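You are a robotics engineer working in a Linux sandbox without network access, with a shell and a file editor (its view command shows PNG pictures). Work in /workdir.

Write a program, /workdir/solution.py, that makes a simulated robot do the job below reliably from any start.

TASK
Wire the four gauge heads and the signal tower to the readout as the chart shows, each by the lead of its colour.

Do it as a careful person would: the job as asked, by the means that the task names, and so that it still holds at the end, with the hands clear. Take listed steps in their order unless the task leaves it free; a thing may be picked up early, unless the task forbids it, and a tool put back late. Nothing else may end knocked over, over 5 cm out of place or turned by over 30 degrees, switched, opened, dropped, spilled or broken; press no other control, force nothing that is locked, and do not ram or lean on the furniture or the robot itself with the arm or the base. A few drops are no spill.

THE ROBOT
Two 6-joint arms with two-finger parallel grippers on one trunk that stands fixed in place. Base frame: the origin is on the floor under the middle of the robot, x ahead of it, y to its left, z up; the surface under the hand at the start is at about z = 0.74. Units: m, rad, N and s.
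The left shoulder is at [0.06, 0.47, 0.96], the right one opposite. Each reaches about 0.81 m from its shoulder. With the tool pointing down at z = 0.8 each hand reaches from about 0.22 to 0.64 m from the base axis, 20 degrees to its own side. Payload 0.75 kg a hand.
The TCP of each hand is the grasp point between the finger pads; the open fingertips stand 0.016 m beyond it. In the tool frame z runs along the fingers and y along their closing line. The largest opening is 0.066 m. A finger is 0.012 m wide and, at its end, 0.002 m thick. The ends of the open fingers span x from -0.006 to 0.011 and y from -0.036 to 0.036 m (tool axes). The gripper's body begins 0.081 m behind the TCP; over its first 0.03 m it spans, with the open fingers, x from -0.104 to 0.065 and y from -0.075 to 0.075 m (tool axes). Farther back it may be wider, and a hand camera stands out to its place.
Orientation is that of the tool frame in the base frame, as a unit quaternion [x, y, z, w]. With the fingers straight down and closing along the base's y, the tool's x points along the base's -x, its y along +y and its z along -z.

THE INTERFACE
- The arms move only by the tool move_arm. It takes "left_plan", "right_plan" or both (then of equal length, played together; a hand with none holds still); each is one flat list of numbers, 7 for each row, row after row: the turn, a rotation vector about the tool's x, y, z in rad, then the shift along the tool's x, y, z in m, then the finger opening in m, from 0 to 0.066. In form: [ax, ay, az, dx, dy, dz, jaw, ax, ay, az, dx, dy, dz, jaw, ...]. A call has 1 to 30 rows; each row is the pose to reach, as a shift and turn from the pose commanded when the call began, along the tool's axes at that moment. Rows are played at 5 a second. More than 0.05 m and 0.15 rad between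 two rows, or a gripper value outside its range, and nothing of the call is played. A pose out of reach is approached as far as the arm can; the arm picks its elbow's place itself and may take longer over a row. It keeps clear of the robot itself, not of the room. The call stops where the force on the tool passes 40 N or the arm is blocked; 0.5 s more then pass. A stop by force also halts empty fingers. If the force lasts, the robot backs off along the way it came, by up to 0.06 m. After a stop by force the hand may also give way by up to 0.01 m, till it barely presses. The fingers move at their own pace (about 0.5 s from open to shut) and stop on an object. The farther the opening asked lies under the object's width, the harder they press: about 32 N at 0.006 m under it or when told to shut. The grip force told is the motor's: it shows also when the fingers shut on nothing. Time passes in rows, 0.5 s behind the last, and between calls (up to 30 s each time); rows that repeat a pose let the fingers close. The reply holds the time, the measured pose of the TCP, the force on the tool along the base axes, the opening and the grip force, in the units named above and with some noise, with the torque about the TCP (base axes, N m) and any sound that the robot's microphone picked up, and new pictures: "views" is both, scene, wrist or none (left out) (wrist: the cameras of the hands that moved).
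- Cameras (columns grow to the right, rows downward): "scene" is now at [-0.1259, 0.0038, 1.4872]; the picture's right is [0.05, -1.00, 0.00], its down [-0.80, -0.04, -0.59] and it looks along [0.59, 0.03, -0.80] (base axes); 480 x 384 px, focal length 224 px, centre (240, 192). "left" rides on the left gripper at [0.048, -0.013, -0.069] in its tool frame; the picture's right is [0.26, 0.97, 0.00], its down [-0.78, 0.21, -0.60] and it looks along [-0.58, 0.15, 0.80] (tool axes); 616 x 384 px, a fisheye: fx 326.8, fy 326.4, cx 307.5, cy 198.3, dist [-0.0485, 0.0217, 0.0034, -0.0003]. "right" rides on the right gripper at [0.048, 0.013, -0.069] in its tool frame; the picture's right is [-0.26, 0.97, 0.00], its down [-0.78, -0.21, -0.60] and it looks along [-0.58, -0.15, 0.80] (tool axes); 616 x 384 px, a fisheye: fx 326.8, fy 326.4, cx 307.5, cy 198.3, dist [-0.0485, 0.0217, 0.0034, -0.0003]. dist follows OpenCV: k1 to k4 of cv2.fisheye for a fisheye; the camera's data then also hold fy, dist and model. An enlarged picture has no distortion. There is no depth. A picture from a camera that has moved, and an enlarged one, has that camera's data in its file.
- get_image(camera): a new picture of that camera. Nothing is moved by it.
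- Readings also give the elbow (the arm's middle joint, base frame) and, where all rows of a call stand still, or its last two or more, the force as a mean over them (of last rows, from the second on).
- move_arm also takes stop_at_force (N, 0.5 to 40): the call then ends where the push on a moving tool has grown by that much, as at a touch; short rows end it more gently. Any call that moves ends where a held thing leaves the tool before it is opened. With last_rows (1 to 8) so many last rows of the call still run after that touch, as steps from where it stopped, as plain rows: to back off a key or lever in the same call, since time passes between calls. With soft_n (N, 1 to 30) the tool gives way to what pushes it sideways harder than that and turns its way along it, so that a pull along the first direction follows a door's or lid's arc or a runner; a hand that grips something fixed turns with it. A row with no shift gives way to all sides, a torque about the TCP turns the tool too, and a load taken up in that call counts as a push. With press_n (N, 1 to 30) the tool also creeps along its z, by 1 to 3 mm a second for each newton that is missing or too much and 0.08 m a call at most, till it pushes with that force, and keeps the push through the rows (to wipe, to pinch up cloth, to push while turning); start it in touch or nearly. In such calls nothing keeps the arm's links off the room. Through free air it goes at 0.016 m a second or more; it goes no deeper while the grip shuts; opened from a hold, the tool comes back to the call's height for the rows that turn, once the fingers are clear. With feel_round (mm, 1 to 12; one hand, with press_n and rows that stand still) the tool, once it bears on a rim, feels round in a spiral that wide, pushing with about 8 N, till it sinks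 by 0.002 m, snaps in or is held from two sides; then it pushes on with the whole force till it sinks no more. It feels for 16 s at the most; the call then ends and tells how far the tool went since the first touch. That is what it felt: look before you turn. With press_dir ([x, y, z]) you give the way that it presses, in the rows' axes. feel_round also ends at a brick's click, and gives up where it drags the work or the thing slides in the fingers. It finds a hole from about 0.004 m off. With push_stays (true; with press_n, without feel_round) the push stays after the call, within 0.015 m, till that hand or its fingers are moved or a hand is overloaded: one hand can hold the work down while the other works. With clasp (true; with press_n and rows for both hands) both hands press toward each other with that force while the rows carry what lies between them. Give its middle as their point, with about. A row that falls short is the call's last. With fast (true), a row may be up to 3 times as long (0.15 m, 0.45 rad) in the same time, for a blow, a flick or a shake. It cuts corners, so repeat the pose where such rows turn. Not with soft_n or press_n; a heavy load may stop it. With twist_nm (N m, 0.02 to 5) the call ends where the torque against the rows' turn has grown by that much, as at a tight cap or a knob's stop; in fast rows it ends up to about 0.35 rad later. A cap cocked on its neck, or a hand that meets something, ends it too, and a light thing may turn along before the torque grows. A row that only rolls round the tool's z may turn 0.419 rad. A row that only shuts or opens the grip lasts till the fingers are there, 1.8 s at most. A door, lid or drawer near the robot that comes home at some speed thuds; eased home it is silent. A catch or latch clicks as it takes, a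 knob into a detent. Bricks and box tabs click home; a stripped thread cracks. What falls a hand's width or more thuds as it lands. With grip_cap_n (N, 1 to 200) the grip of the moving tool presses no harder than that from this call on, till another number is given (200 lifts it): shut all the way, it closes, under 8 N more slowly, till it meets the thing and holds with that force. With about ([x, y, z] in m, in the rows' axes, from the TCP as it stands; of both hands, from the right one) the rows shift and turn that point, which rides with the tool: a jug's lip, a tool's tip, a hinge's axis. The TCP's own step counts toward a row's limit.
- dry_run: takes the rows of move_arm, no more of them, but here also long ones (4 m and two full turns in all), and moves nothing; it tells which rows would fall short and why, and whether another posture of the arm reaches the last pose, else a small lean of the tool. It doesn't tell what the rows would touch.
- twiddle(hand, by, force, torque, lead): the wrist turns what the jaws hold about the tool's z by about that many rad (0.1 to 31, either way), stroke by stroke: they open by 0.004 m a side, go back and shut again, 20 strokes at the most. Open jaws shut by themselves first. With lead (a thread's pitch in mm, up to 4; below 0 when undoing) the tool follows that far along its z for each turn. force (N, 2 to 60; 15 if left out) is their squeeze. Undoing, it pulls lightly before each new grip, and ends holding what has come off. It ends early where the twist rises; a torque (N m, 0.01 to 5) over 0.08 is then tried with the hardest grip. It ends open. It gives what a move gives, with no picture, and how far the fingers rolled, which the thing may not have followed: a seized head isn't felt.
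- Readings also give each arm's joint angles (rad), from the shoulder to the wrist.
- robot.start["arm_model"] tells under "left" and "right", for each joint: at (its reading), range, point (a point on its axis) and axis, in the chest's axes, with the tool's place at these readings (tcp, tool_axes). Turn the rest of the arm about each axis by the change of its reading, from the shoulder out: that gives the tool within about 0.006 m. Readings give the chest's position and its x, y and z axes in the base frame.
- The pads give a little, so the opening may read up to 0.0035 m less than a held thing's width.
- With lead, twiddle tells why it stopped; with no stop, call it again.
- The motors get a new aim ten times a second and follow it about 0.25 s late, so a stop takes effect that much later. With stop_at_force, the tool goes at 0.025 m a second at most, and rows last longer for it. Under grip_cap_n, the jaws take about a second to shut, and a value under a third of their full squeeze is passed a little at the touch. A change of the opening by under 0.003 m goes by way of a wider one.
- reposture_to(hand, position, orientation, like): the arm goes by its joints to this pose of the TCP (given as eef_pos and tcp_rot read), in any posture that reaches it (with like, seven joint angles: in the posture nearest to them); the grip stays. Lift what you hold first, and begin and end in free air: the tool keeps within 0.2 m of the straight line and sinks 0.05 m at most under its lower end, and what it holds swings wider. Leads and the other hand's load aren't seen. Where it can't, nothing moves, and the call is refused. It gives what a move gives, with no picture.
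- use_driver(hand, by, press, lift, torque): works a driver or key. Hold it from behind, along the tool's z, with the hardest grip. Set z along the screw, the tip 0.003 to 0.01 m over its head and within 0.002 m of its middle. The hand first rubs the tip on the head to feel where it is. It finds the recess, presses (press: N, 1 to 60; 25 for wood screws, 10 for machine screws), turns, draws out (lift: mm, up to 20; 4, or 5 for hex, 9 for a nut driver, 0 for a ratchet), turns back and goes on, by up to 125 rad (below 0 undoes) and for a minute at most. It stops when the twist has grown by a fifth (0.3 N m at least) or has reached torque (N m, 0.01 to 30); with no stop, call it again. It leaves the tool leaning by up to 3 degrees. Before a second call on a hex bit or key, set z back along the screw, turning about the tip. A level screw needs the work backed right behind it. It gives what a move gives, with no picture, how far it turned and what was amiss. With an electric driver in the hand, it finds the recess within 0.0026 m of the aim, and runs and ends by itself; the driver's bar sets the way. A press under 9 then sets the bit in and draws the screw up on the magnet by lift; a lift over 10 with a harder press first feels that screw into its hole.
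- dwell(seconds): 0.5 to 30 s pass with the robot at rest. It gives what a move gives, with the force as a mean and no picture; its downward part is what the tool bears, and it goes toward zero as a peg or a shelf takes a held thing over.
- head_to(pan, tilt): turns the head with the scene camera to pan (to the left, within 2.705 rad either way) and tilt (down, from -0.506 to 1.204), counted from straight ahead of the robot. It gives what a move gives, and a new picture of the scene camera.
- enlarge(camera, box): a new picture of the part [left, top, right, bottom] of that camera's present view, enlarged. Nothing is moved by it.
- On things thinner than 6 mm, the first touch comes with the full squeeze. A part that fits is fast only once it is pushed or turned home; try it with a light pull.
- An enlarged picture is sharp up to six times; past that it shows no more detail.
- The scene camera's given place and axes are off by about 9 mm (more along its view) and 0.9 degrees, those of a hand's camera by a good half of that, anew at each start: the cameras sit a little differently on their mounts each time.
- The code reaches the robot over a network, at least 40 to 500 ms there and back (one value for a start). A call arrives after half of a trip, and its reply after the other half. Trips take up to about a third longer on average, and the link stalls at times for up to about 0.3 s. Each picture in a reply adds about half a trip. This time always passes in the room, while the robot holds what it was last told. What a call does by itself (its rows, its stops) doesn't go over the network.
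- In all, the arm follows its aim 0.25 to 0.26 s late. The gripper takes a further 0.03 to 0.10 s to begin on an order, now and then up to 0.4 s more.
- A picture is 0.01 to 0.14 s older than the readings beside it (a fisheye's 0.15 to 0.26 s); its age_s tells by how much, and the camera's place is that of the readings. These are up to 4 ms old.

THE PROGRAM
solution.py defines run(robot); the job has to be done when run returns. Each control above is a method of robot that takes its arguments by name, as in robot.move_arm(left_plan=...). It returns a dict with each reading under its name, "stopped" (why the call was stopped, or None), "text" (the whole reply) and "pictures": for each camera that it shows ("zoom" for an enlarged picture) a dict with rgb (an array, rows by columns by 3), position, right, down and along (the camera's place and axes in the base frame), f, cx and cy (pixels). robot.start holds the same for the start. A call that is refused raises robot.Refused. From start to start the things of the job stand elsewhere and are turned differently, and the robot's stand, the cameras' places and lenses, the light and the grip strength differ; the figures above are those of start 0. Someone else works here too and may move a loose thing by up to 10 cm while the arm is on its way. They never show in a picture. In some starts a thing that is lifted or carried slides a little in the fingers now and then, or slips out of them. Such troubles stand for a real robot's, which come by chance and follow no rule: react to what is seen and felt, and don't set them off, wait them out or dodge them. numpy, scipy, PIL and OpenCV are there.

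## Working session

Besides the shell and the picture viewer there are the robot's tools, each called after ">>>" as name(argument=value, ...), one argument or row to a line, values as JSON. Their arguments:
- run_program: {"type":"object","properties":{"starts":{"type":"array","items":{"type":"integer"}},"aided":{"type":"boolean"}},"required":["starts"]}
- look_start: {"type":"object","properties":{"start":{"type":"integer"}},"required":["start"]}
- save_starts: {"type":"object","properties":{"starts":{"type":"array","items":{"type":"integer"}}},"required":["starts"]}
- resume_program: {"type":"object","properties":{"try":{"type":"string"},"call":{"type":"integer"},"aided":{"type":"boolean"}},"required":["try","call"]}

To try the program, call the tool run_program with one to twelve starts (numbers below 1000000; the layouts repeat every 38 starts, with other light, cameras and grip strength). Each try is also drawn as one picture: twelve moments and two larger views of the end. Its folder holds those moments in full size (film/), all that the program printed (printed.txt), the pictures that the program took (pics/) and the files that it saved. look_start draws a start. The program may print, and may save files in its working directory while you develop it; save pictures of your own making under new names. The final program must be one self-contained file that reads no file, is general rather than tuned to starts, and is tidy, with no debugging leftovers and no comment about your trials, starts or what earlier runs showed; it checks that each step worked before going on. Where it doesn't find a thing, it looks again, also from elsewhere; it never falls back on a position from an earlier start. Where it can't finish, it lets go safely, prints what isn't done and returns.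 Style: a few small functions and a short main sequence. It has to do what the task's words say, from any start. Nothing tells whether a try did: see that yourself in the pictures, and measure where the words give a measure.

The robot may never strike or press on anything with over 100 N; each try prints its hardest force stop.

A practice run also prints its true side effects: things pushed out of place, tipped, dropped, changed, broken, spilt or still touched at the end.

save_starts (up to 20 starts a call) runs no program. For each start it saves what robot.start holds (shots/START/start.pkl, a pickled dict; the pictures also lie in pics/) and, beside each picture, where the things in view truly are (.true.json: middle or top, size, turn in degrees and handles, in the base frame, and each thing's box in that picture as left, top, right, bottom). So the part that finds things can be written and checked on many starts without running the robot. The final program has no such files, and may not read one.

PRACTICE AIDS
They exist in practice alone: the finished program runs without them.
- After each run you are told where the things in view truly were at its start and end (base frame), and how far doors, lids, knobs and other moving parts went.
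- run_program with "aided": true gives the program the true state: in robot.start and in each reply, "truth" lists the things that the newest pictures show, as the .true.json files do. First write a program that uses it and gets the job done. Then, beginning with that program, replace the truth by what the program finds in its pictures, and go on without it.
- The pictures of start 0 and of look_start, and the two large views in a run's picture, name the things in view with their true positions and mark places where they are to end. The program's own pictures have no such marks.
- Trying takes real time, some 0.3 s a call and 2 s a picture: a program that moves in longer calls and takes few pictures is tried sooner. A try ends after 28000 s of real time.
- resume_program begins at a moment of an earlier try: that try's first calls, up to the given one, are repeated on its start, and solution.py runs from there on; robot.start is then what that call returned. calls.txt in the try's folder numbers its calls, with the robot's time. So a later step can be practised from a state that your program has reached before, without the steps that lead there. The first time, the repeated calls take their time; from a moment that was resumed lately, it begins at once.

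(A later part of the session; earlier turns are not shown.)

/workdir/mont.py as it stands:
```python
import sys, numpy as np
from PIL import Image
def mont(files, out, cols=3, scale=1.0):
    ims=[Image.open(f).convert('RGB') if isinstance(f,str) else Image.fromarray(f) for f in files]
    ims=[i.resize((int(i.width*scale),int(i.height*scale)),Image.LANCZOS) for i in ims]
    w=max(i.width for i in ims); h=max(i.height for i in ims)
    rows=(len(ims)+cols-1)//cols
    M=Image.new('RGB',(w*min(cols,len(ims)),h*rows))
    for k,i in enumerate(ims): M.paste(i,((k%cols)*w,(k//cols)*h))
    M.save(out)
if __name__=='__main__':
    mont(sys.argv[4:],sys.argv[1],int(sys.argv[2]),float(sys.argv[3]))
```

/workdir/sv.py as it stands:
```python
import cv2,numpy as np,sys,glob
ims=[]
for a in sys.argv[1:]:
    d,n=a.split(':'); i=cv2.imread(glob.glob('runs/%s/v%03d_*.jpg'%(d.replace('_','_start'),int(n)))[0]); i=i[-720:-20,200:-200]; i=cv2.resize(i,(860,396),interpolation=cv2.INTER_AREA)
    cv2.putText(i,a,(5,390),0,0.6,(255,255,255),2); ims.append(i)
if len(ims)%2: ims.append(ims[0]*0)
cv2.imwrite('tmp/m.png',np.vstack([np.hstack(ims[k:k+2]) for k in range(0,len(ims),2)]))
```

```bash
cd /workdir && cat src/f_plan.py src/h_room.py; cat trace.py
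```

```text
# ---------------------------------------------------------------- choosing what to do next

STANDOFF = 0.014
PLUG_POINTS = lattice((PIN, 0, -0.015, -0.03, -0.045), (-0.006, 0.006), (-0.007,))
FINGER_ROOM = lattice(np.linspace(-0.024, -0.006, 7), (-0.016, -0.012, 0.012, 0.016))
# The hand's poses in the plug's frame, each with what it costs: for plugging in, and for shifting.
GRIPS = [(abs(tilt - 23) / 20, pose(-back, 0, -0.0044, tilt=tilt))
         for tilt, back in ((23, 0.02), (15, 0.021), (29, 0.019), (36, 0.018))]
ANY_GRIPS = [(cost + (yaw > 0), pose(-BODY / 2, yaw=yaw) @ pose(BODY / 2) @ grip) for yaw in (0, 180)
             for cost, grip in GRIPS + [(1, pose(-0.018, 0, -0.0044))]]


@dataclass(eq=False)
class Hold:
    """How an arm holds a plug at one place; at is the plug's frame there, rolled with the hand."""
    cost: float
    arm: Arm
    grip: np.ndarray
    at: np.ndarray
    roll: float


@dataclass(eq=False)
class Move:
    """What is done with a plug next, on its way to a socket: connect, hand_over or tug."""
    cost: float
    action: Callable
    plug: Plug
    pick: Hold
    place: Hold
    socket: Socket


def holds(arms, grips, at, approach, rolls, boxes, opening=AJAR):
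    """For each grip and arm, the best lean round a frame's x axis with which the hand fits there."""
    steps = np.array([[at @ frame((np.radians(roll), 0, 0)) @ step for step in approach] for roll in rolls])
    boxes = [box for box in boxes if clearance(at[None, :3, 3], [box]) < 0.2]
    for cost, grip in grips:
        hands = steps @ grip
        points = hand_points(opening) @ hands[..., :3, :3].swapaxes(2, 3) + hands[..., None, :3, 3]
        rooms = np.broadcast_to(clearance(points.reshape(len(rolls), -1, 3), boxes), len(rolls))
        costs = cost + 3 * ramp(rooms, 0.012, 0) ** 2 + (np.array(rolls) / max(rolls)) ** 2
        for arm in arms:
            for k in np.argsort(costs):
                if rooms[k] > 0.001 and all(arm.posture(hand) is not None for hand in hands[k]):
                    yield Hold(costs[k], arm, grip, at @ pose(roll=rolls[k]), rolls[k])
                    break


def cheapest(options):
    return min(options, key=lambda option: option.cost, default=None)


def bench_holds(arms, grips, at, boxes):
    return holds(arms, grips, at, (pose(), pose(z=0.045)), range(-24, 25, 8), boxes)


def socket_holds(arms, at, boxes):
    approach = (pose(-0.004), pose(-PIN - STANDOFF))
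    free = clearance(apply(at @ approach[1], PLUG_POINTS), boxes) > 0.001
    return holds(arms, GRIPS, at, approach, range(-48, 49, 8), boxes) if free else []


def tangle(plug):
    """How much other leads lie on a plug, or where the fingers come down beside it."""
    top = plug.top
    total = top.mean(top.clutter, plug.at, FINGER_ROOM)
    for colour in set(COLOURS) - {plug.colour}:
        rear = -0.025 if colour == "black" else -0.045
        total += 2 * top.mean(top.maps[colour], plug.at, lattice(np.linspace(rear, 0.012, 20), (-0.002, 0, 0.002)))
    return total


def route(bench, colour):
    """Roughly the curve in which a lead lies once both its ends are in."""
    a, b = ([socket.at for socket in bench.sockets if socket.colour == colour] * 2)[:2]
    t = np.linspace(0, 1, 30)
    weights = np.transpose([(1 - t) ** 3, 3 * t * (1 - t) ** 2, 3 * t ** 2 * (1 - t), t ** 3])
    curves = [weights @ np.vstack([apply(a, ends), apply(b, ends[::-1])])[:, :2]
              for bulge in np.arange(0.1, 0.4, 0.01) for ends in [lattice((-BODY - BOOT, -bulge), (0,))]]
    return min((curve.astype(np.float32) for curve in curves), key=lambda c: abs(cv2.arcLength(c, False) - CABLE))


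def underfoot(socket, plugs, reach):
    """How many of these plugs lie where a lead that leaves the socket comes down."""
    return sum(ramp(distance(plug.at, socket.at @ pose(-0.04)), reach, reach / 2) for plug in plugs)


def hindrance(bench, colour):
    """How much a lead, once it is in, would lie on the other leads' plugs and before their sockets."""
    curve, others = route(bench, colour), [plug for plug in bench.plugs if plug.colour != colour]
    plugs = [cv2.pointPolygonTest(curve, middle_of(plug.at)[:2], True) for plug in others]
    sockets = [cv2.pointPolygonTest(curve, apply(socket.at, (-0.03, 0, 0))[:2], True)
               for socket in bench.sockets if socket.colour != colour and not socket.done]
    tautness = np.linalg.norm(curve[0] - curve[-1]) / CABLE
    return (tautness * (ramp(np.array(plugs), -0.08, -0.01).sum() + ramp(np.abs(sockets), 0.04, 0.02).sum())
            + sum(underfoot(socket, others, 0.12) for socket in bench.empty(colour)))


def stopover(bench, move):
    """A free place on the bench where one hand can lay the plug for the one that plugs it in."""
    boxes, around = bench.obstacles(), lattice(np.linspace(-0.045, 0.025, 24), np.linspace(-0.025, 0.025, 17))
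    anchors = [s.at @ pose(-0.05) for s in bench.sockets if s.done and s.colour == move.plug.colour]

    def cost(spot):
        turn = np.linalg.norm(turn_of(inverse(move.plug.at) @ spot))
        return (12 * (1 - bench.top.mean(bench.top.bare, spot, around)) + 0.4 * turn
                + 2 * distance(spot, move.plug.at) + 4 * abs(spot[1, 3] - move.socket.at[1, 3]))

    spots = [pose(x, y, TABLE_Z + PLUG_RADIUS, yaw) for x, y, yaw
             in lattice(np.arange(0.28, 0.5, 0.03), np.arange(-0.42, 0.43, 0.03), range(-90, 91, 30))]
    spots = [spot for spot in spots if 0.04 < distance(spot, move.plug.at) < 0.45
             and all(distance(spot, anchor) < 0.7 * CABLE for anchor in anchors)]
    for spot in sorted(spots, key=cost):
        if clearance(apply(spot, PLUG_POINTS), boxes) > 0.05:
            ways = [cheapest(holds([hold.arm], [(0, hold.grip)], spot, (pose(), pose(0.015, 0, 0.045)), (0, -8, 8), boxes))
                    for hold in (move.pick, move.place)]
            if all(ways):
                return ways[0]
    return None


def cable_of(plug):
    """Frames along the cable that leaves a plug, x pointing back to the plug."""
    def shown(at):
        return plug.top.mean(plug.top.maps[plug.colour], at, lattice(np.linspace(-0.024, -0.002, 12), (-0.001, 0.001)))

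    at = plug.at @ pose(-BODY - BOOT)
    while shown(at := max((at @ pose(yaw=yaw) for yaw in range(-30, 31, 5)), key=shown)) > 0.15:
        at = at @ pose(-0.007)
        yield at


def tugs(bench, plug):
    """Moves that draw a plug by its cable out of where it lies."""
    boxes, top = bench.obstacles(), plug.top
    for at in itertools.islice(cable_of(plug), 0, 16, 2):
        pick = cheapest(bench_holds(bench.arms, ANY_GRIPS, at @ pose(z=-0.005), boxes))
        for yaw, length in itertools.product((-50, -25, 0, 25, 50), (0.05, 0.07, 0.09) if pick else ()):
            shift = frame(place=-length * (at @ pose(yaw=yaw))[:3, 0])
            place = cheapest(holds([pick.arm], [(0, pick.grip)], shift @ at, [pose()], (0, -16, 16), boxes))
            if place:
                cramp = ramp(clearance(apply(shift @ plug.at, PLUG_POINTS), boxes), 0.06, 0.01)
                clutter = tangle(Plug(shift @ plug.at, plug.colour, top)) + top.mean(top.clutter, at, FINGER_ROOM)
                clutter += 0.5 * ramp(top.mean(top.maps[plug.colour], at, lattice((-0.02, -0.014), (0,))), 0.6, 0.2)
                cost = 3.5 + (pick.cost + place.cost) / 2 + 8 * clutter + 3 * cramp + abs(yaw) / 80
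                yield Move(cost + 5 * distance(at, plug.at), tug, plug, pick, place, bench.empty(plug.colour)[0])


def plug_moves(bench, plug, ways):
    """All moves for one plug; ways holds for each empty socket how a hand fits there."""
    picks = list(bench_holds(bench.arms, ANY_GRIPS, plug.at, bench.obstacles()))
    others = [other for other in bench.plugs if other is not plug]
    costs = {socket: 4 * distance(plug.at, socket.at) + 3 * underfoot(socket, others, 0.08)
             for socket in ways if ways[socket]}
    for socket, cost in costs.items():
        for pick, place in itertools.product(picks, ways[socket]):
            direct = pick.arm is place.arm and np.allclose(pick.grip, place.grip)
            yield Move(cost + 12 * tangle(plug) + pick.cost + place.cost + 2.5 * (not direct),
                       connect if direct else hand_over, plug, pick, place, socket)
    for move in tugs(bench, plug) if costs else ():
        move.cost += min(cost + cheapest(ways[socket]).cost for socket, cost in costs.items())
        yield move


def repetition(move, earlier):
    """How much a move is like an earlier one that left its socket empty."""
    if move.plug.colour != earlier.plug.colour or move.action is not earlier.action:
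        return 0
    return (0.5 * (move.socket is earlier.socket) + 0.5 * (move.pick.arm is earlier.pick.arm)
            + 0.5 * (move.pick.grip is earlier.pick.grip) + 1.5 * (distance(move.pick.at, earlier.pick.at) < 0.01)
            + 1.0 * (move.action is not connect))


def lead_order(bench):
    """The colours still to do: a lead that is begun comes first, then what hinders least."""
    def cost(colour):
        missing = max(len(bench.empty(colour)) - len(bench.loose(colour)), 0)
        return (20 * len(bench.empty(colour)) + 3 * hindrance(bench, colour)
                + 5 * sum(map(tangle, bench.loose(colour))) + missing)

    return sorted(filter(bench.empty, COLOURS), key=cost)


def choose_move(bench, colour, in_vain):
    """The best next move for one lead, or None."""
    ways = {socket: list(socket_holds(bench.arms, socket.at, bench.obstacles())) for socket in bench.empty(colour)}
    moves = []
    for plug in bench.loose(colour):
        for move in plug_moves(bench, plug, ways):
            move.cost += sum(repetition(move, earlier) for earlier in in_vain)
            moves.append(move)
    stuck = set()
    for move in sorted(moves, key=lambda move: move.cost):
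        if move.action is not hand_over:
            return move
        if (move.plug, move.pick.arm, move.place.arm) not in stuck:
            stuck.add((move.plug, move.pick.arm, move.place.arm))
            move.place = stopover(bench, move)
            if move.place:
                return move
    return None


# ---------------------------------------------------------------- making room before a socket

MOST_STRAIN = 0.102                        # rad; a joint that gives more counts as blocked
MOST_SHIFT, MOST_TURN = 0.043, np.radians(24)
BRUSHING = SHUT - 0.005                    # fingers reckoned this thin may brush past a housing
# The shut hand's poses just off a frame that lies on a housing's side, x pointing into it.
TOUCHES = [(abs(tilt - 30) / 60, pose(-0.009 + min(tilt, 0) / 3000, tilt=tilt) @ pose(yaw=spin) @ pose(-0.0045))
           for tilt in (-10, 0, 10, 20, 35, 50) for spin in (-90, 90)]


@dataclass(eq=False)
class Shove:
    """The fingertips slide a head along the bench, to the pose `to`."""
    cost: float
    head: Socket
    touch: Hold
    shift: np.ndarray
    force: float
    to: np.ndarray


def slid(head, at, contact, shift):
    """The force with which a fingertip slides a head along shift, and where the head ends."""
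    drag, radius = (15, 0.033) if head.shape == TOWER else (22, 0.039)
    contact, shares = apply(inverse(at), contact), []
    for _ in range(4):
        middle = apply(at, HEAD_MIDDLE)
        lever = np.cross(apply(at, contact) - middle, unit(shift))[2] / radius
        shares.append(1 / (1 + lever ** 2))
        slide = shares[-1] * shift / 4
        at = frame((0, 0, np.linalg.norm(slide) * lever / radius), middle + slide) @ frame(place=-middle) @ at
    return head.heft * drag * np.sqrt(max(shares)), at


def first_contact(hand, box):
    """Where the shut fingers meet a box when moved toward it, and how far off it they are."""
    points = apply(hand, hand_points(SHUT))
    gaps = clearance(points[:, None], [box])
    return np.average(points, 0, np.exp((gaps.min() - gaps) / 0.002)), gaps.min()


def straying(head, at):
    """The shares of the allowed shift and turn that a head has used up at this pose."""
    change = inverse(head.at if head.origin is None else head.origin) @ at
    return np.array([np.linalg.norm(apply(change, HEAD_MIDDLE) - HEAD_MIDDLE) / MOST_SHIFT,
                     np.linalg.norm(turn_of(change)) / MOST_TURN])


def places_after(plan):
    return {shove.head: shove.to for shove in plan}


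def shoves(bench, head, moved):
    """All the ways to slide a head a little without its meeting anything."""
    at, (depth, half, _), boxes = moved.get(head, head.at), head.shape[0][1], bench.obstacles(moved)
    footprint = lattice(np.linspace(0, depth, 10), np.linspace(-half, half, 10))
    others = [box for box in boxes if box[0] is not at and distance(box[0], at) < 0.3]
    plugs = [(plug.at, *PLUG_SHAPE) for plug in bench.plugs if distance(plug.at, at) < 0.2]
    for yaw, along in itertools.product((0, 90, 180, 270), (-1, -0.5, 0, 0.5, 1)):
        out, wide = (half, depth / 2) if yaw % 180 else (depth / 2, half)
        spot = at @ pose(depth / 2, 0, -0.01, yaw) @ pose(-out, along * (wide - 0.01))
        touch = cheapest(holds(bench.arms, TOUCHES, spot, [pose()], range(-56, 57, 8), [TABLE, *boxes], BRUSHING))
        if not touch:
            continue
        hand, arm = touch.at @ touch.grip, touch.arm
        contact, angles = first_contact(hand, (at, *head.shape[0]))[0], arm.posture(hand)
        for slant, length in itertools.product((-20, 0, 20), (0.012, 0.02, 0.028, 0.036, 0.044)):
            shift = length * (spot @ pose(yaw=slant))[:3, 0]
            (force, to), end = slid(head, at, contact, shift), frame(place=shift) @ hand
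            if (straying(head, to).max() < 1 and clearance(apply(to, footprint), others) > 0.004
                    and np.abs(arm.strain(angles, force * unit(shift))).max() < MOST_STRAIN
                    and clearance(apply(end, hand_points(BRUSHING)), others) > 0 and arm.posture(end) is not None):
                crowding = 2 * ramp(clearance(apply(to, footprint), plugs), 0.04, 0.02)
                yield Shove(0.4 + touch.cost / 3 + (slant / 50) ** 2 + crowding, head, touch, shift, force, to)


def tightness(bench, head, moved):
    """What it costs to plug in at a head; infinite where the hand does not fit."""
    hold = cheapest(socket_holds(bench.arms, moved.get(head, head.at), bench.obstacles(moved)))
    return hold.cost if hold else np.inf


def blockage(bench, head, moved):
    """A measure like tightness that goes on growing where the hand does not fit."""
    at, grip = moved.get(head, head.at), GRIPS[0][1]
    boxes = [box for box in bench.devices(moved) if 0 < distance(box[0], at) < 0.25]
    leans = [at @ frame((roll, 0, 0), (-PIN - STANDOFF, 0, 0)) for roll in np.radians(range(-48, 49, 12))]
    points = np.vstack([apply(grip, hand_points(AJAR)), PLUG_POINTS])
    gaps = clearance(np.array([apply(lean, points) for lean in leans])[:, :, None], [TABLE, *boxes])
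    costs = np.sqrt(np.maximum(1 - gaps / 0.012, 0).sum(1))
    home = frame(place=(PIN + STANDOFF, 0, 0)) @ grip
    return next((costs[k] for k in np.argsort(costs)
                 if any(arm.posture(leans[k] @ home) is not None for arm in bench.arms)), np.inf)


def choose_shoves(bench, head):
    """The few shoves that best clear the way to a head's socket."""
    near = [other for other in bench.heads if distance(other.at, head.at @ pose(-0.08)) < 0.14]

    def effort(plan):
        return (sum(shove.cost for shove in plan)
                + 2 * sum(sum(straying(other, at) ** 6) for other, at in places_after(plan).items()))

    def outcome(plan):
        return effort(plan) + 2 * sum(min(tightness(bench, other, places_after(plan)), 12)
                                      for other in near if not other.done)

    plans, best = [[]], [[]]
    for _ in range(6):
        longer = sorted((plan + [shove] for plan in best for other in near
                         for shove in shoves(bench, other, places_after(plan))),
                        key=lambda plan: effort(plan) + 2 * blockage(bench, head, places_after(plan)))
        unlike = {}
        for plan in longer:
            unlike.setdefault((plan[-1].head, round(yaw_of(plan[-1].touch.at) / 90), plan[0].head), plan)
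        best = list(unlike.values())[:4]
        plans = [min(plans + best + longer[:25], key=outcome)]
        best = [plan for plan in best if effort(plan) + 2 < outcome(plans[0])]
    return plans[0]


def slide_head(bench, shove):
    """Pushes low on the housing, harder till it gives, and stops at the planned place."""
    arm, hand, head = shove.touch.arm, shove.touch.at @ shove.touch.grip, shove.head
    arm.jaw = SHUT
    bench.travel(arm, hand @ pose(z=0.04), CARRY_Z)
    for height in (0.025, 0.014):
        arm.go(hand @ pose(z=height), learn=0.6)
    arm.go(hand)
    hand = frame(place=first_contact(hand, (head.at, *head.shape[0]))[1] * shove.touch.at[:3, 0]) @ hand
    head.origin, head.lost = head.at if head.origin is None else head.origin, True
    way, length, force = unit(shove.shift), np.linalg.norm(shove.shift), 2
    harder = min(2, 0.008 / np.abs(arm.strain(arm.angles, way)).max())
    try:
        while (gone := (arm.hand - hand)[:3, 3] @ way) < length - 0.003:
            if np.linalg.norm(arm.force) > 33 or force > 30:
                raise Setback("a head in the way does not give")
            steps = min(max(gone, 0) + 0.005, length) - np.array([0.004, 0])
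            arm.follow([frame(place=step * way) @ hand for step in steps], push=force * way)
            force += harder * ((arm.hand - hand)[:3, 3] @ way < gone + 0.002)
    except Setback:
        head.heft *= 1.2
        raise
    head.at = shove.to
    arm.go(frame(place=-0.005 * shove.touch.at[:3, 0]) @ arm.hand)


def make_room(bench):
    """Slides a head a little aside where there is no room before a socket; False if none had to."""
    for head in bench.heads:
        if not head.done and head.patience > 0 and tightness(bench, head, {}) > 1.5:
            plan = choose_shoves(bench, head)
            head.patience -= 1 if plan else 4
            if plan:
                try:
                    slide_head(bench, plan[0])
                except Setback as setback:
                    print(f"Looking again: {setback}.")
                withdraw(bench, plan[0].touch.arm)
                return True
    return False


# ================================================================ DEV TRACE (not in the final file)
import pickle, time, traceback, builtins
np.set_printoptions(precision=1, suppress=True, linewidth=200)
_out = open('out.txt', 'w'); _S = {'n': 0, 'img': 0, 't': time.time(), 'last': {}}
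def log(*a): builtins.print('[%d]' % _S['n'], *a, file=_out, flush=True)
def print(*a): builtins.print(*a); log('PRINT', *a)
def P(m):
    y, r, t = Rotation.from_matrix(m[:3, :3]).as_euler('ZXY', degrees=True)
    return '(%.1f %.1f %.1f y%.1f r%.1f t%.1f)' % (*m[:3, 3] * 1e3, y, r, -t)
def SH(s): return 'tower' if s.shape == TOWER else 'low' if s.shape == LOW_HEAD else 'tall'
def save(name, rgb):
    _S['img'] += 1; f = 'v%03d_%s.jpg' % (_S['img'], name)
    cv2.imwrite(f, np.clip(rgb, 0, 255).astype('u1')[..., ::-1], [cv2.IMWRITE_JPEG_QUALITY, 92]); return f
def dump(f, view, *rest):
    d = dict(view.__dict__); d['rgb'] = cv2.imencode('.jpg', np.clip(view.rgb, 0, 255).astype('u1'), [cv2.IMWRITE_JPEG_QUALITY, 97, cv2.IMWRITE_JPEG_SAMPLING_FACTOR, cv2.IMWRITE_JPEG_SAMPLING_FACTOR_444])[1]
    pickle.dump((d, *rest), open(f[:-4] + '.pkl', 'wb'))
def overlay(view, at, pts):
    im = np.clip(view.rgb, 0, 255).astype('u1').copy()
    for p in np.clip(view.project(apply(at, pts)), -1e4, 1e4): cv2.circle(im, tuple(int(x * 8) for x in p), 9, (255, 0, 255), -1, cv2.LINE_AA, 3)
    return im
def wrap(owner, name):
    def deco(f):
        old = owner[name] if isinstance(owner, dict) else getattr(owner, name)
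        new = lambda *a, **k: f(old, *a, **k)
        owner.__setitem__(name, new) if isinstance(owner, dict) else setattr(owner, name, new)
    return deco
G = globals()
class Proxy:
    def __init__(s, r): s.r = r; s.start = r.start; s.Refused = r.Refused
    def __getattr__(s, n):
        def call(**k):
            try: o = getattr(s.r, n)(**k)
            except s.r.Refused as e: log('REFUSED', n, e); raise
            _S['n'] += 1; _S['last'].update(o)
            extra = [l for l in o.get('text', '').split('\n') if l and not l.startswith(('left_', 'right_', 'left joints', 'right joints', 'chest', 'head pan', 'time', 'stops so far'))]
            if extra and n not in ('enlarge', 'get_image', 'reposture_to', 'head_to') or 'heard' in o.get('text', ''): log('TEXT', n, extra)
            return o
        return call
@wrap(G, 'fit_plug')
def _(old, view, colour, guess, spread):
    at, f = old(view, colour, guess, spread)
    if view.rgb.shape[1] < 700 and view.fisheye is None:
        n = save(colour, overlay(view, at, circles((0, PLUG_RADIUS), (-BODY, PLUG_RADIUS), (PIN, .004), (-BODY - BOOT, .0032))[::3])); dump(n, view, colour, guess, spread, at, _S['arm'].hand)
        log('  plug', n, P(at), 'd', P(inverse(guess) @ at), 'f %.2f' % f, 'hand in plug', P(inverse(at) @ _S['arm'].hand))
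    return at, f
@wrap(G, 'fit_ring')
def _(old, view, ring, guess, spread):
    at, f = old(view, ring, guess, spread)
    if view.rgb.shape[1] < 700 and view.fisheye is None and spread[5]:
        n = save('ring', overlay(view, at, circles(*[(0, r) for r, _ in ring])[::3])); dump(n, view, len(ring), guess, spread, at, _S['arm'].hand)
        log('  ring%d' % len(ring), n, P(at), 'd', P(inverse(guess) @ at), 'f %.2f' % f)
    return at, f
@wrap(Arm, 'follow')
def _(old, arm, path, learn=0.0, push=(0, 0, 0)):
    _S['arm'] = arm; old(arm, path, learn, push)
    log('    go', arm.side[0], len(path), P(path[-1]), 'err', (arm.hand - path[-1])[:3, 3] * 1e3, 'F', _S['last'][arm.side + '_force'], arm.opening, 'push %.0f' % np.linalg.norm(push[:2]) if any(push) else '')
@wrap(Bench, 'photograph')
def _(old, b, *a):
    v = old(b, *a); _S['view'] = v; _S['bench'] = b; return v
def state(b): return {'sockets': [(s.at.copy(), len(s.ring), s.word, s.shape, s.colour, s.done) for s in b.sockets], 'errors': [a.errors for a in b.arms], 'mounts': [a.mount for a in b.arms], 'cam': b.camera_error}
@wrap(G, 'read_station')
def _(old, b):
    try: old(b)
    finally: dump(save('station', _S['view'].rgb), _S['view'], state(b))
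    log('SOCKETS', [(s.colour, SH(s), P(s.at)) for s in sorted(b.sockets, key=lambda s: -s.at[1, 3])])
    log('CAL cam', np.degrees(b.camera_error[:3]), b.camera_error[3:] * 1e3, *[(np.degrees(a.errors[:6]), a.errors[6:9] * 1e3, np.degrees(a.errors[9:]), a.mount[:3, 3] * 1e3) for a in b.arms])
@wrap(G, 'adjust')
def _(old, b, sightings):
    old(b, sightings)
    log('  adjust', ' '.join('%d:%.2f' % (len(m), np.degrees(max(np.linalg.norm(unit(apply(inverse(a.camera_at(q)), s.at[:3, 3])) - r) for r, s in m))) for a, q, m in sightings))
@wrap(Bench, 'survey')
def _(old, b):
    old(b); v = _S['view']; im = np.clip(v.rgb, 0, 255).astype('u1').copy()
    for p in b.plugs: cv2.arrowedLine(im, *[tuple(map(int, x)) for x in v.project(apply(p.at, [(-BODY, 0, 0), (PIN, 0, 0)]))], (255, 0, 255), 1, cv2.LINE_AA)
    for s in b.sockets: cv2.line(im, *[tuple(map(int, x)) for x in v.project(apply(s.at, [(-.04, 0, 0), (0, 0, 0)]))], (0, 255, 255) if s.done else (255, 128, 0), 1, cv2.LINE_AA)
    n = save('survey', im); dump(n, v, state(b)); log('SURVEY', n, 'done', sum(s.done for s in b.sockets), 'plugs', len(b.plugs), 't %.0f' % (time.time() - _S['t']))
@wrap(G, 'find_sockets')
def _(old, view):
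    r = old(view)
    if view.rgb.shape[1] < 700: n = save('search', view.rgb); dump(n, view); log('  search', n, [(len(s.ring), SH(s), P(s.at)) for s in r])
    return r
@wrap(G, 'assign_colours')
def _(old, b, chart):
    log('CHART', list(chart)); old(b, chart)
@wrap(G, 'carry_out')
def _(old, b, m):
    log('MOVE', m.pick.arm.side, m.plug.colour, P(m.pick.at), 'grip', P(m.pick.grip), m.action.__name__, P(m.place.at), 'costs %.1f %.1f %.1f tangle %.2f' % (m.cost, m.pick.cost, m.place.cost, tangle(m.plug))); return old(b, m)
@wrap(G, 'enter')
def _(old, m, held, nudge):
    r = old(m, held, nudge); log('  ENTER', r, P(inverse(m.socket.at) @ m.place.arm.hand @ held)); return r
@wrap(G, 'push_home')
def _(old, m, held):
    arm, socket = m.place.arm, m.socket; n = _S['n']
    try: return old(m, held)
    finally: log('  HOME', socket.colour, len(socket.ring), arm.side, P(inverse(socket.at) @ arm.hand @ held), arm.clicked, _S['n'] - n, _S['last'][arm.side + '_force'])
@wrap(G, 'slide_head')
def _(old, b, s):
    log('SHOVE', s.head.colour, P(s.head.at), '->', P(s.to), 'touch', P(s.touch.at), P(s.touch.grip), s.shift[:2] * 1e3, '%.0f N' % s.force); old(b, s)
@wrap(G, 'search_heads')
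def _(old, b):
    old(b)
    if any(h.origin is not None for h in b.heads): log('HEADS', *['%s %s %s;' % (h.colour, P(h.at), straying(h, h.at) * (MOST_SHIFT * 1e3, np.degrees(MOST_TURN))) for h in b.heads if h.origin is not None])
@wrap(G, 'run')
def _(old, robot):
    pickle.dump(robot.start, open('start.pkl', 'wb'))
    try: old(Proxy(robot))
    except Exception as e: print('CRASH', repr(e)); log(traceback.format_exc())
    log('END t %.0f' % (time.time() - _S['t']), _S['last'].get('time_s'))
```

```bash
cd /workdir && ls runs | tail -12 && cat an10.py && cat mv.sh sm.sh && ./mv.sh runs/023_start22 | cut -c1-200 | head -40
```

```text
020_start5
020_start6
021_start18
022_start18
023_start10
023_start11
023_start18
023_start19
023_start20
023_start21
023_start22
023_start8
import re,sys,glob,numpy as np,collections
R=[]
for d in sys.argv[1:]:
    L=open(d+'/out.txt').read().split('\n'); k=0; seq=[]
    for i,l in enumerate(L):
        if ' MOVE ' in l: k=0; side=l.split()[2][0]
        if 'ENTER' in l:
            x,y,z=map(float,re.search(r'\((\S+) (\S+) (\S+)',l).groups()); ok='True' in l
            e=[float(t) for t in re.search(r'err \[(.*?)\]',L[i-2])[1].split()] if 'err' in L[i-2] else [0,0,0]
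            res='miss'
            if ok:
                h=next((m for m in L[i:] if 'HOME' in m),''); res='click' if 'True' in h else 'NOCLICK'
            R.append((d.split('start')[1],side,k,res,x+13,y,z,e)); k+=1
for res in ('click','NOCLICK','miss'):
    print(res,sorted(collections.Counter(round(r[4]*2)/2 for r in R if r[3]==res).items()))
print('by attempt',[(k,sum(r[2]==k for r in R),sum(r[2]==k and r[3]=='click' for r in R)) for k in range(6)])
for r in R:
    if r[3]!='click' or r[2]>1: print(*r[:4],'%.1f'%r[4],*r[5:],end=' | ' if r[3]=='miss' else '\n')
print()
N=((0,.3),(0,.3),(0,1.8),(0,-1.5),(1.7,0),(-1.7,0))
D=np.array([((r[7][1]+N[r[2]][0])*(1 if r[1]=='r' else -1),r[7][2]+N[r[2]][1],r[3]=='miss',r[5]*(1 if r[1]=='r' else -1),r[6],r[2]) for r in R])
print('inward error at gap 3:'); 
for a in np.arange(-3,3.1,.5):
    m=(np.clip(D[:,0],-3,3)>=a-.25)&(np.clip(D[:,0],-3,3)<a+.25); print('%.1f:%d/%d'%(a,D[m,2].sum(),m.sum()),end='  ')
print('\nheight:')
for a in np.arange(-3,3.1,.5):
    m=(np.clip(D[:,1],-3,3)>=a-.25)&(np.clip(D[:,1],-3,3)<a+.25); print('%.1f:%d/%d'%(a,D[m,2].sum(),m.sum()),end='  ')
ok=D[:,2]==0; print('\nin hole y,z',D[ok,3:5].mean(0),D[ok,3:5].std(0),'first attempt errors',D[D[:,5]==0,:2].mean(0),D[D[:,5]==0,:2].std(0))
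#!/bin/bash
# one line per move
grep -E 'SURVEY|MOVE|HOME|SHOVE|ENTER False|PRINT' $1/out.txt | sed -E 's/ +/ /g' | awk '$2=="SURVEY"{printf "\n%s %s d%s p%s",$1,substr($3,1,4),$5,$7} $2=="MOVE"{printf " %s %s %s %s,%s>%s,%s %s c%s t%s",substr($3,1,1),$4,$18,int(substr($5,2)),int($6),int(substr($19,2)),int($20),$23,$(NF-4),$NF} $2=="SHOVE"{printf " shove %s",$3} $2=="ENTER"{printf " miss"} $2=="HOME"{printf " %s/%s",$12,$13} $2=="PRINT"{$1=$2=$3=$4=""; printf " !%s",substr($0,5,60)} END{print ""}'
#!/bin/bash
for d in "$@"; do echo "== $d $(grep SURVEY $d/out.txt | tail -1 | cut -d' ' -f3-) $(grep END $d/out.txt)"; grep -E 'PRINT|REFUSED|TEXT' $d/out.txt | grep -v "\['heard: snap'\]" | cut -c1-220; done

[61] v003 d0 p10 shove red
[91] v004 d0 p10 shove black
[117] v005 d0 p10 shove black
[146] v006 d0 p10 r black connect 339,-197>479,-122 r0.0 c0.6 t0.00 True/2
[179] v015 d1 p9 r black connect 383,-191>610,-383 r40.0 c2.3 t0.00 True/2
[209] v023 d2 p8 r green connect 300,-217>442,-234 r0.0 c0.6 t0.00 !the right arm fell short (stopped in row 1 (right hand): the
[230] v026 d2 p8 r green connect 257,-221>473,-76 r0.0 c2.6 t0.04 miss miss miss miss miss True/1
[294] v054 d3 p7 r green connect 346,-233>442,-234 r0.0 c2.1 t0.02 True/1
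[323] v062 d4 p6 r red connect 375,23>467,-31 r0.0 c1.1 t0.02 True/2
[353] v070 d5 p5 l red hand_over 416,39>340,0 r0.0 c6.2 t0.02
[375] v075 d5 p5 r red connect 335,3>451,-335 r0.0 c1.9 t0.04 True/2
[406] v083 d6 p4 l yellow connect 387,200>455,60 r0.0 c0.6 t0.00 !the socket for the yellow plug is not where it was.
[434] v091 d6 p4 l yellow connect 375,187>455,60 r0.0 c2.1 t0.00 True/2
[464] v099 d7 p3 l yellow hand_over 433,204>370,180 r0.0 c4.9 t0.08
[486] v103 d7 p3 l yellow tug 393,243>360,280 r0.0 c5.3 t0.19
[506] v104 d7 p3 l yellow connect 369,207>477,196 r0.0 c1.6 t0.00 !the socket for the yellow plug is not where it was.
[534] v113 d7 p3 l yellow connect 318,153>477,196 r0.0 c2.8 t0.00 True/1
[563] v121 d8 p2 r blue connect 272,3>461,14 r0.0 c0.8 t0.00 miss miss True/3
[608] v137 d9 p1 l blue connect 228,0>427,310 r0.0 c3.2 t0.03 !the socket for the blue plug is not where it was.
[640] v145 d9 p1 l blue hand_over 219,0>310,300 r0.0 c5.2 t0.02
[756] v195 d9 p1 l blue connect 317,294>427,310 r0.0 c1.5 t0.00 !the socket for the blue plug is not where it was.
[784] v203 d9 p1 l blue connect 323,288>427,310 r0.0 c4.4 t0.00 !the socket for the blue plug is not where it was.
[906] v257 d9 p1 l blue hand_over 325,286>280,270 r0.0 c5.3 t0.00
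[1022] v307 d9 p1 l blue connect 286,265>427,310 r0.0 c4.3 t0.01 !the socket for the blue plug is not where it was.
[1050] v315 d9 p1 l blue tug 283,200>284,110 r0.0 c5.7 t0.01
[1164] v362 d9 p1 l blue connect 276,172>427,310 r0.0 c6.0 t0.00 !the socket for the blue plug is not where it was.
[1192] v370 d9 p1 r blue hand_over 285,170>340,150 r0.0 c6.6 t0.00
[1308] v420 d9 p1 l blue connect 359,142>427,310 r0.0 c6.9 t0.00 !the socket for the blue plug is not where it was.
[1336] v428 d9 p1 l blue tug 268,72>220,59 r0.0 c7.3 t0.00
[1449] v475 d9 p1 l blue connect 333,117>427,310 r0.0 c8.2 t0.00 !the socket for the blue plug is not where it was.
[1477] v483 d9 p1 r blue hand_over 333,113>310,150 r8.0 c8.9 t0.01
[1593] v533 d9 p1 l blue connect 304,153>427,310 r0.0 c9.3 t0.01 !the left arm fell short (stopped in row 10 (left hand): the 
[1617] v537 d9 p1 l blue tug 265,116>234,53 r0.0 c9.9 t0.01
[1637] v538 d9 p1 l blue connect 265,101>427,310 r0.0 c11.6 t0.03 !the socket for the blue plug is not where it was.
[1665] v546 d9 p1 l blue hand_over 263,98>310,300 r0.0 c12.1 t0.04
[1781] v597 d9 p1 l blue tug 300,259>306,190 r0.0 c11.0 t0.00 !the blue lead is plugged in at 1 of its 2 ends.
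```

```bash
cd /workdir && grep -n "SURVEY\|SOCKETS\|SHOVE\|HEADS\|PRINT" runs/023_start22/out.txt | cut -c1-260 | head -50; python3 sv.py 023_22:3 023_22:83 023_22:121 023_22:137
```

```text
43:[54] SOCKETS [('blue', 'tall', '(424.0 320.6 770.0 y37.2 r0.0 t-0.0)'), ('yellow', 'low', '(477.4 196.3 770.0 y-6.7 r0.0 t-0.0)'), ('yellow', 'tall', '(455.9 60.3 770.0 y7.4 r0.0 t-0.0)'), ('blue', 'tall', '(461.8 14.7 770.0 y7.4 r0.0 t-0.0)'), ('red', 'tal
45:[61] SURVEY v003_survey.jpg done 0 plugs 10 t 136
46:[61] SHOVE red (465.5 -352.1 770.0 y0.7 r0.0 t-0.0) -> (450.7 -331.2 770.0 y-18.6 r0.0 t-0.0) touch (554.9 -385.0 760.0 y-179.3 r-48.0 t-0.0) (-9.0 -4.5 -0.0 y90.0 r-10.0 t-0.0) [-26.4   9.3] 19 N
70:[91] SURVEY v004_survey.jpg done 0 plugs 10 t 251
71:[91] HEADS red (451.4 -335.6 770.0 y-18.7 r0.0 t-0.0) [16.5 19.4];
72:[91] SHOVE black (581.9 -361.0 770.0 y5.4 r0.0 t-0.0) -> (608.8 -371.2 770.0 y21.7 r0.0 t-0.0) touch (581.9 -361.0 760.0 y5.4 r48.0 t-0.0) (-9.0 -4.5 -0.0 y90.0 r-20.0 t-0.0) [27.9  2.6] 15 N
92:[117] SURVEY v005_survey.jpg done 0 plugs 10 t 306
93:[117] HEADS red (451.4 -335.6 770.0 y-18.7 r0.0 t-0.0) [16.5 19.4]; black (609.0 -362.1 770.0 y9.5 r0.0 t-0.0) [26.7  4.1];
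94:[117] SHOVE black (609.0 -362.1 770.0 y9.5 r0.0 t-0.0) -> (611.9 -375.1 770.0 y19.8 r0.0 t-0.0) touch (614.0 -331.9 760.0 y-80.5 r8.0 t0.0) (-9.0 -4.5 -0.0 y90.0 r-20.0 t-0.0) [  2.  -11.8] 10 N
117:[146] SURVEY v006_survey.jpg done 0 plugs 10 t 356
121:[149] HEADS red (451.4 -335.6 770.0 y-18.8 r0.0 t-0.0) [16.5 19.5]; black (610.5 -383.3 770.0 y21.2 r0.0 t-0.0) [27.7 15.8];
149:[179] SURVEY v015_survey.jpg done 1 plugs 9 t 415
150:[179] HEADS red (451.4 -335.6 770.0 y-18.6 r0.0 t-0.0) [16.5 19.2]; black (610.5 -383.3 770.0 y21.2 r0.0 t-0.0) [27.7 15.8];
178:[209] SURVEY v023_survey.jpg done 2 plugs 8 t 469
179:[209] HEADS red (451.4 -335.6 770.0 y-18.7 r0.0 t-0.0) [16.5 19.4]; black (611.3 -383.1 769.6 y21.2 r0.0 t-0.0) [28.4 15.8];
189:[217] PRINT Looking again: the right arm fell short (stopped in row 1 (right hand): the force on the tool passed its limit at 40 N (the readings are from after the stop); the commanded pose is now the measured one).
194:[230] SURVEY v026_survey.jpg done 2 plugs 8 t 502
195:[230] HEADS red (451.4 -335.7 770.0 y-18.9 r0.0 t-0.0) [16.5 19.5]; black (611.3 -383.1 769.6 y21.2 r0.0 t-0.0) [28.4 15.8];
272:[294] SURVEY v054_survey.jpg done 3 plugs 7 t 616
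273:[294] HEADS red (451.4 -335.7 770.0 y-18.7 r0.0 t-0.0) [16.5 19.4]; black (611.3 -383.1 769.6 y21.2 r0.0 t-0.0) [28.4 15.8];
300:[323] SURVEY v062_survey.jpg done 4 plugs 6 t 663
301:[323] HEADS red (451.4 -335.7 770.0 y-18.8 r0.0 t-0.0) [16.5 19.4]; black (611.3 -383.1 769.6 y21.2 r0.0 t-0.0) [28.4 15.8];
329:[353] SURVEY v070_survey.jpg done 5 plugs 5 t 715
330:[353] HEADS red (451.4 -335.7 770.0 y-18.6 r0.0 t-0.0) [16.5 19.3]; black (611.3 -383.1 769.6 y21.2 r0.0 t-0.0) [28.4 15.8];
346:[375] SURVEY v075_survey.jpg done 5 plugs 5 t 746
347:[375] HEADS red (451.4 -335.6 770.0 y-18.8 r0.0 t-0.0) [16.5 19.5]; black (611.3 -383.1 769.6 y21.2 r0.0 t-0.0) [28.4 15.8];
375:[406] SURVEY v083_survey.jpg done 6 plugs 4 t 805
376:[406] HEADS red (452.0 -337.4 770.5 y-19.0 r0.0 t-0.0) [15.9 19.7]; black (611.3 -383.1 769.6 y21.2 r0.0 t-0.0) [28.4 15.8];
395:[422] PRINT Looking again: the socket for the yellow plug is not where it was.
400:[434] SURVEY v091_survey.jpg done 6 plugs 4 t 857
401:[434] HEADS red (452.0 -337.4 770.5 y-19.0 r0.0 t-0.0) [15.9 19.7]; black (611.3 -383.1 769.6 y21.2 r0.0 t-0.0) [28.4 15.8];
429:[464] SURVEY v099_survey.jpg done 7 plugs 3 t 904
430:[464] HEADS red (452.0 -337.4 770.5 y-19.0 r0.0 t-0.0) [15.9 19.7]; black (611.3 -383.1 769.6 y21.2 r0.0 t-0.0) [28.4 15.8];
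445:[486] SURVEY v103_survey.jpg done 7 plugs 3 t 936
446:[486] HEADS red (452.0 -337.4 770.5 y-19.0 r0.0 t-0.0) [15.9 19.7]; black (611.3 -383.1 769.6 y21.2 r0.0 t-0.0) [28.4 15.8];
459:[506] SURVEY v104_survey.jpg done 7 plugs 3 t 967
460:[506] HEADS red (452.0 -337.4 770.5 y-19.0 r0.0 t-0.0) [15.9 19.7]; black (611.3 -383.1 769.6 y21.2 r0.0 t-0.0) [28.4 15.8];
480:[522] PRINT Looking again: the socket for the yellow plug is not where it was.
485:[534] SURVEY v113_survey.jpg done 7 plugs 3 t 1030
486:[534] HEADS red (452.0 -337.4 770.5 y-19.0 r0.0 t-0.0) [15.9 19.7]; black (611.3 -383.1 769.6 y21.2 r0.0 t-0.0) [28.4 15.8];
513:[563] SURVEY v121_survey.jpg done 8 plugs 2 t 1079
514:[563] HEADS red (452.0 -337.4 770.5 y-19.0 r0.0 t-0.0) [15.9 19.7]; black (611.3 -383.1 769.6 y21.2 r0.0 t-0.0) [28.4 15.8];
563:[608] SURVEY v137_survey.jpg done 9 plugs 1 t 1194
564:[608] HEADS red (452.0 -337.4 770.5 y-19.0 r0.0 t-0.0) [15.9 19.7]; black (611.3 -383.1 769.6 y21.2 r0.0 t-0.0) [28.4 15.8];
583:[624] PRINT Looking again: the socket for the blue plug is not where it was.
591:[640] SURVEY v145_survey.jpg done 9 plugs 1 t 1256
686:[734] HEADS red (452.0 -337.4 770.5 y-19.0 r0.0 t-0.0) [15.9 19.7]; black (611.3 -383.1 769.6 y21.2 r0.0 t-0.0) [28.4 15.8];
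701:[756] SURVEY v195_survey.jpg done 9 plugs 1 t 1425
702:[756] HEADS red (452.0 -337.4 770.5 y-19.0 r0.0 t-0.0) [15.9 19.7]; black (611.3 -383.1 769.6 y21.2 r0.0 t-0.0) [28.4 15.8];
721:[772] PRINT Looking again: the socket for the blue plug is not where it was.
```

View /workdir/tmp/m.png

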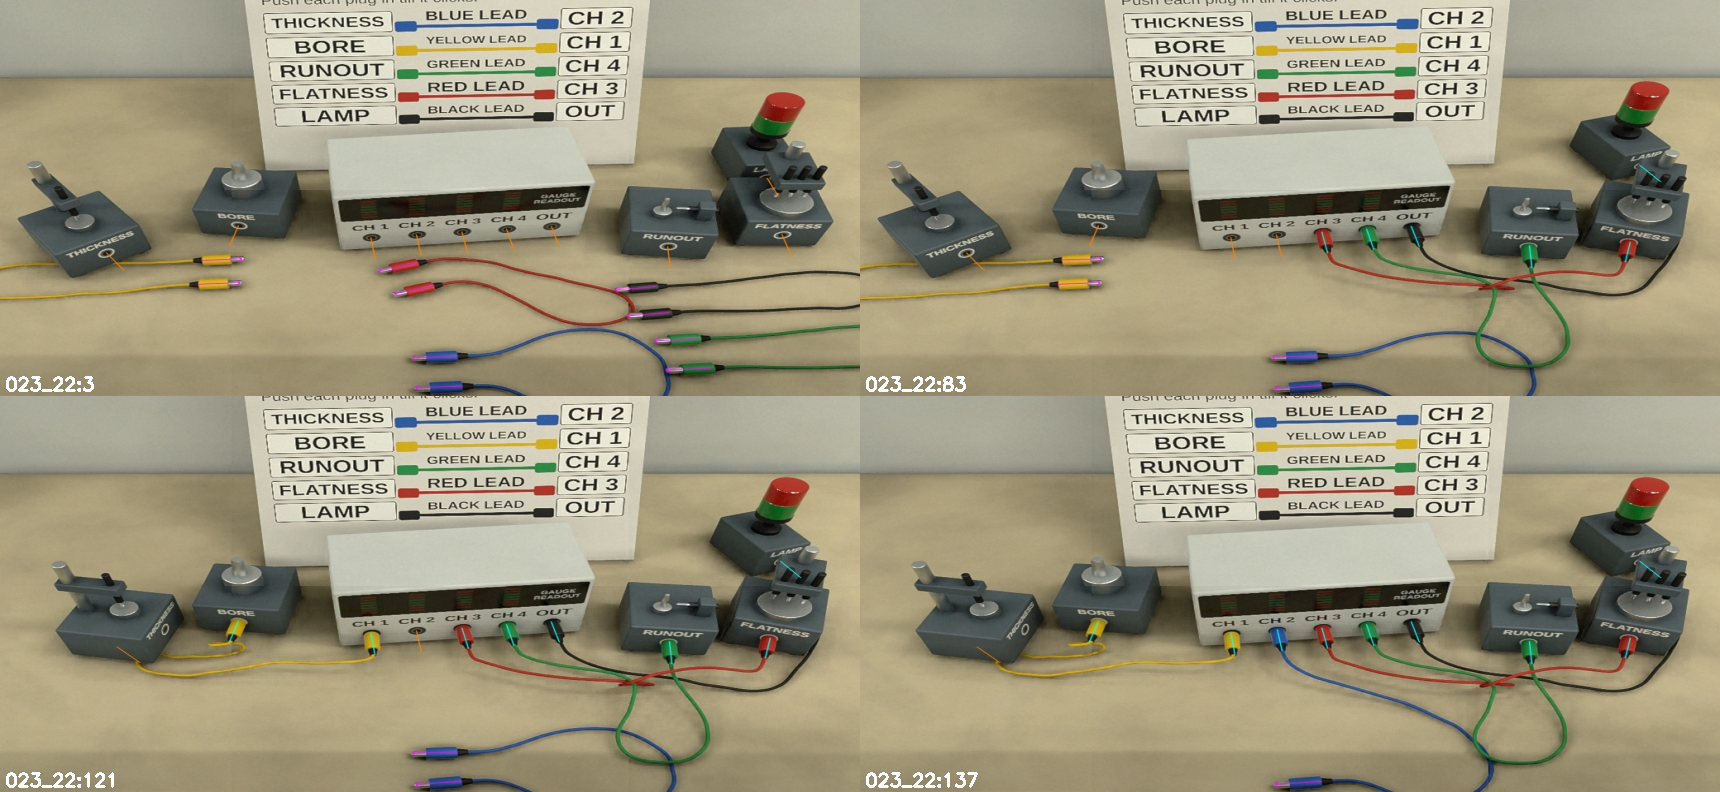

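```bash
cd /workdir && cat dev.py sv.py ev.py; ls runs/023_start22 | head -8; ls shots | head -50 | tr '\n' ' '
```

```text
import glob, pickle, time, sys
exec(''.join(open(f).read() for f in sorted(glob.glob('/workdir/src/*.py'))))
from mont import mont
np.set_printoptions(precision=3,suppress=True,linewidth=170)
def u8(a): return np.clip(a,0,255).astype('u1')
def g3(a): return np.dstack([u8(a*255)]*3)
def load(f):
    d,*rest=pickle.load(open(f,'rb')); v=View.__new__(View); v.__dict__.update(d); v.rgb=cv2.imdecode(d['rgb'],1).astype('f4'); return (v,*rest)
def bench_at(f):
    import os
    v,st=load(f)
    class R:
        start=pickle.load(open(os.path.dirname(f)+'/start.pkl','rb'))
        def head_to(s,**k): return s.start
    b=Bench(R()); b.photograph=lambda *a: v
    S=sorted([Socket(x[0],(PORT_RING,HEAD_RING)[x[1]-1],x[2],x[3] if isinstance(x[3],list) else TOWER if x[-2]=='black' else shape_behind(v,x[0]),*x[-2:]) for x in st['sockets']],key=lambda s:-s.at[1,3])
    b.ports=[s for s in S if s.ring is PORT_RING]; b.heads=[s for s in S if s.ring is HEAD_RING]; b.align_ports(b.ports)
    for a,e,m in zip(b.arms,st['errors'],st['mounts']): a.errors,a.mount=e,m
    return b,v
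def P(m):
    y, r, t = Rotation.from_matrix(m[:3, :3]).as_euler('ZXY', degrees=True)
    return '(%.0f %.0f %.0f y%.0f r%.0f t%.0f)' % (*m[:3, 3] * 1e3, y, r, -t)
def M(m): return m and ' '.join([m.pick.arm.side,m.plug.colour,P(m.pick.at),P(m.pick.grip),m.action.__name__,'%.1f'%m.cost,P(m.place.at)])
def station(s,kind='station'):
    fs=sorted(glob.glob('/workdir/runs/*_start%d/v*_%s.pkl'%(s,kind)),key=lambda f:(f.split('/')[-2],-int(f.split('/')[-1][1:4])))
    fs=[f for f in fs if f.split('/')[-2][:3]>='015']
    return bench_at(fs[-1])
def SH(s): return 'tower' if s.shape == TOWER else 'low' if s.shape == LOW_HEAD else 'tall'
import cv2,numpy as np,sys,glob
ims=[]
for a in sys.argv[1:]:
    d,n=a.split(':'); i=cv2.imread(glob.glob('runs/%s/v%03d_*.jpg'%(d.replace('_','_start'),int(n)))[0]); i=i[-720:-20,200:-200]; i=cv2.resize(i,(860,396),interpolation=cv2.INTER_AREA)
    cv2.putText(i,a,(5,390),0,0.6,(255,255,255),2); ims.append(i)
if len(ims)%2: ims.append(ims[0]*0)
cv2.imwrite('tmp/m.png',np.vstack([np.hstack(ims[k:k+2]) for k in range(0,len(ims),2)]))
# python3 ev.py 'regex' kind runs... : montage of the last picture of that kind before each matching line
import sys,re,cv2,numpy as np
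pat,kind=sys.argv[1:3]; ims=[]
for d in sys.argv[3:]:
    last=None;n=0
    for l in open(d+'/out.txt'):
        m=re.search(r' %s\d? (v\d+_\w+\.jpg).* f (\S+)'%kind,l)
        if m: last=m
        if re.search(pat,l) and last and n<4:
            n+=1; i=cv2.resize(cv2.imread(d+'/'+last[1]),(300,300),interpolation=cv2.INTER_AREA)
            cv2.putText(i,'%s %s %s f%s'%(d.split('start')[1],l.split()[0],last[1][:4],last[2]),(3,16),0,.55,(0,255,255),2); ims.append(i)
ims=ims[:20]
while len(ims)%5: ims.append(ims[0]*0)
cv2.imwrite('tmp/m.png',np.vstack([np.hstack(ims[k:k+5]) for k in range(0,len(ims),5)]))
calls.txt
film
film.png
out.txt
pics
printed.txt
solution.py
start.pkl
0 1 10 11 12 13 14 15 16 17 18 19 2 20 21 22 23 24 25 26 27 3 4 5 6 7 8 9 
```

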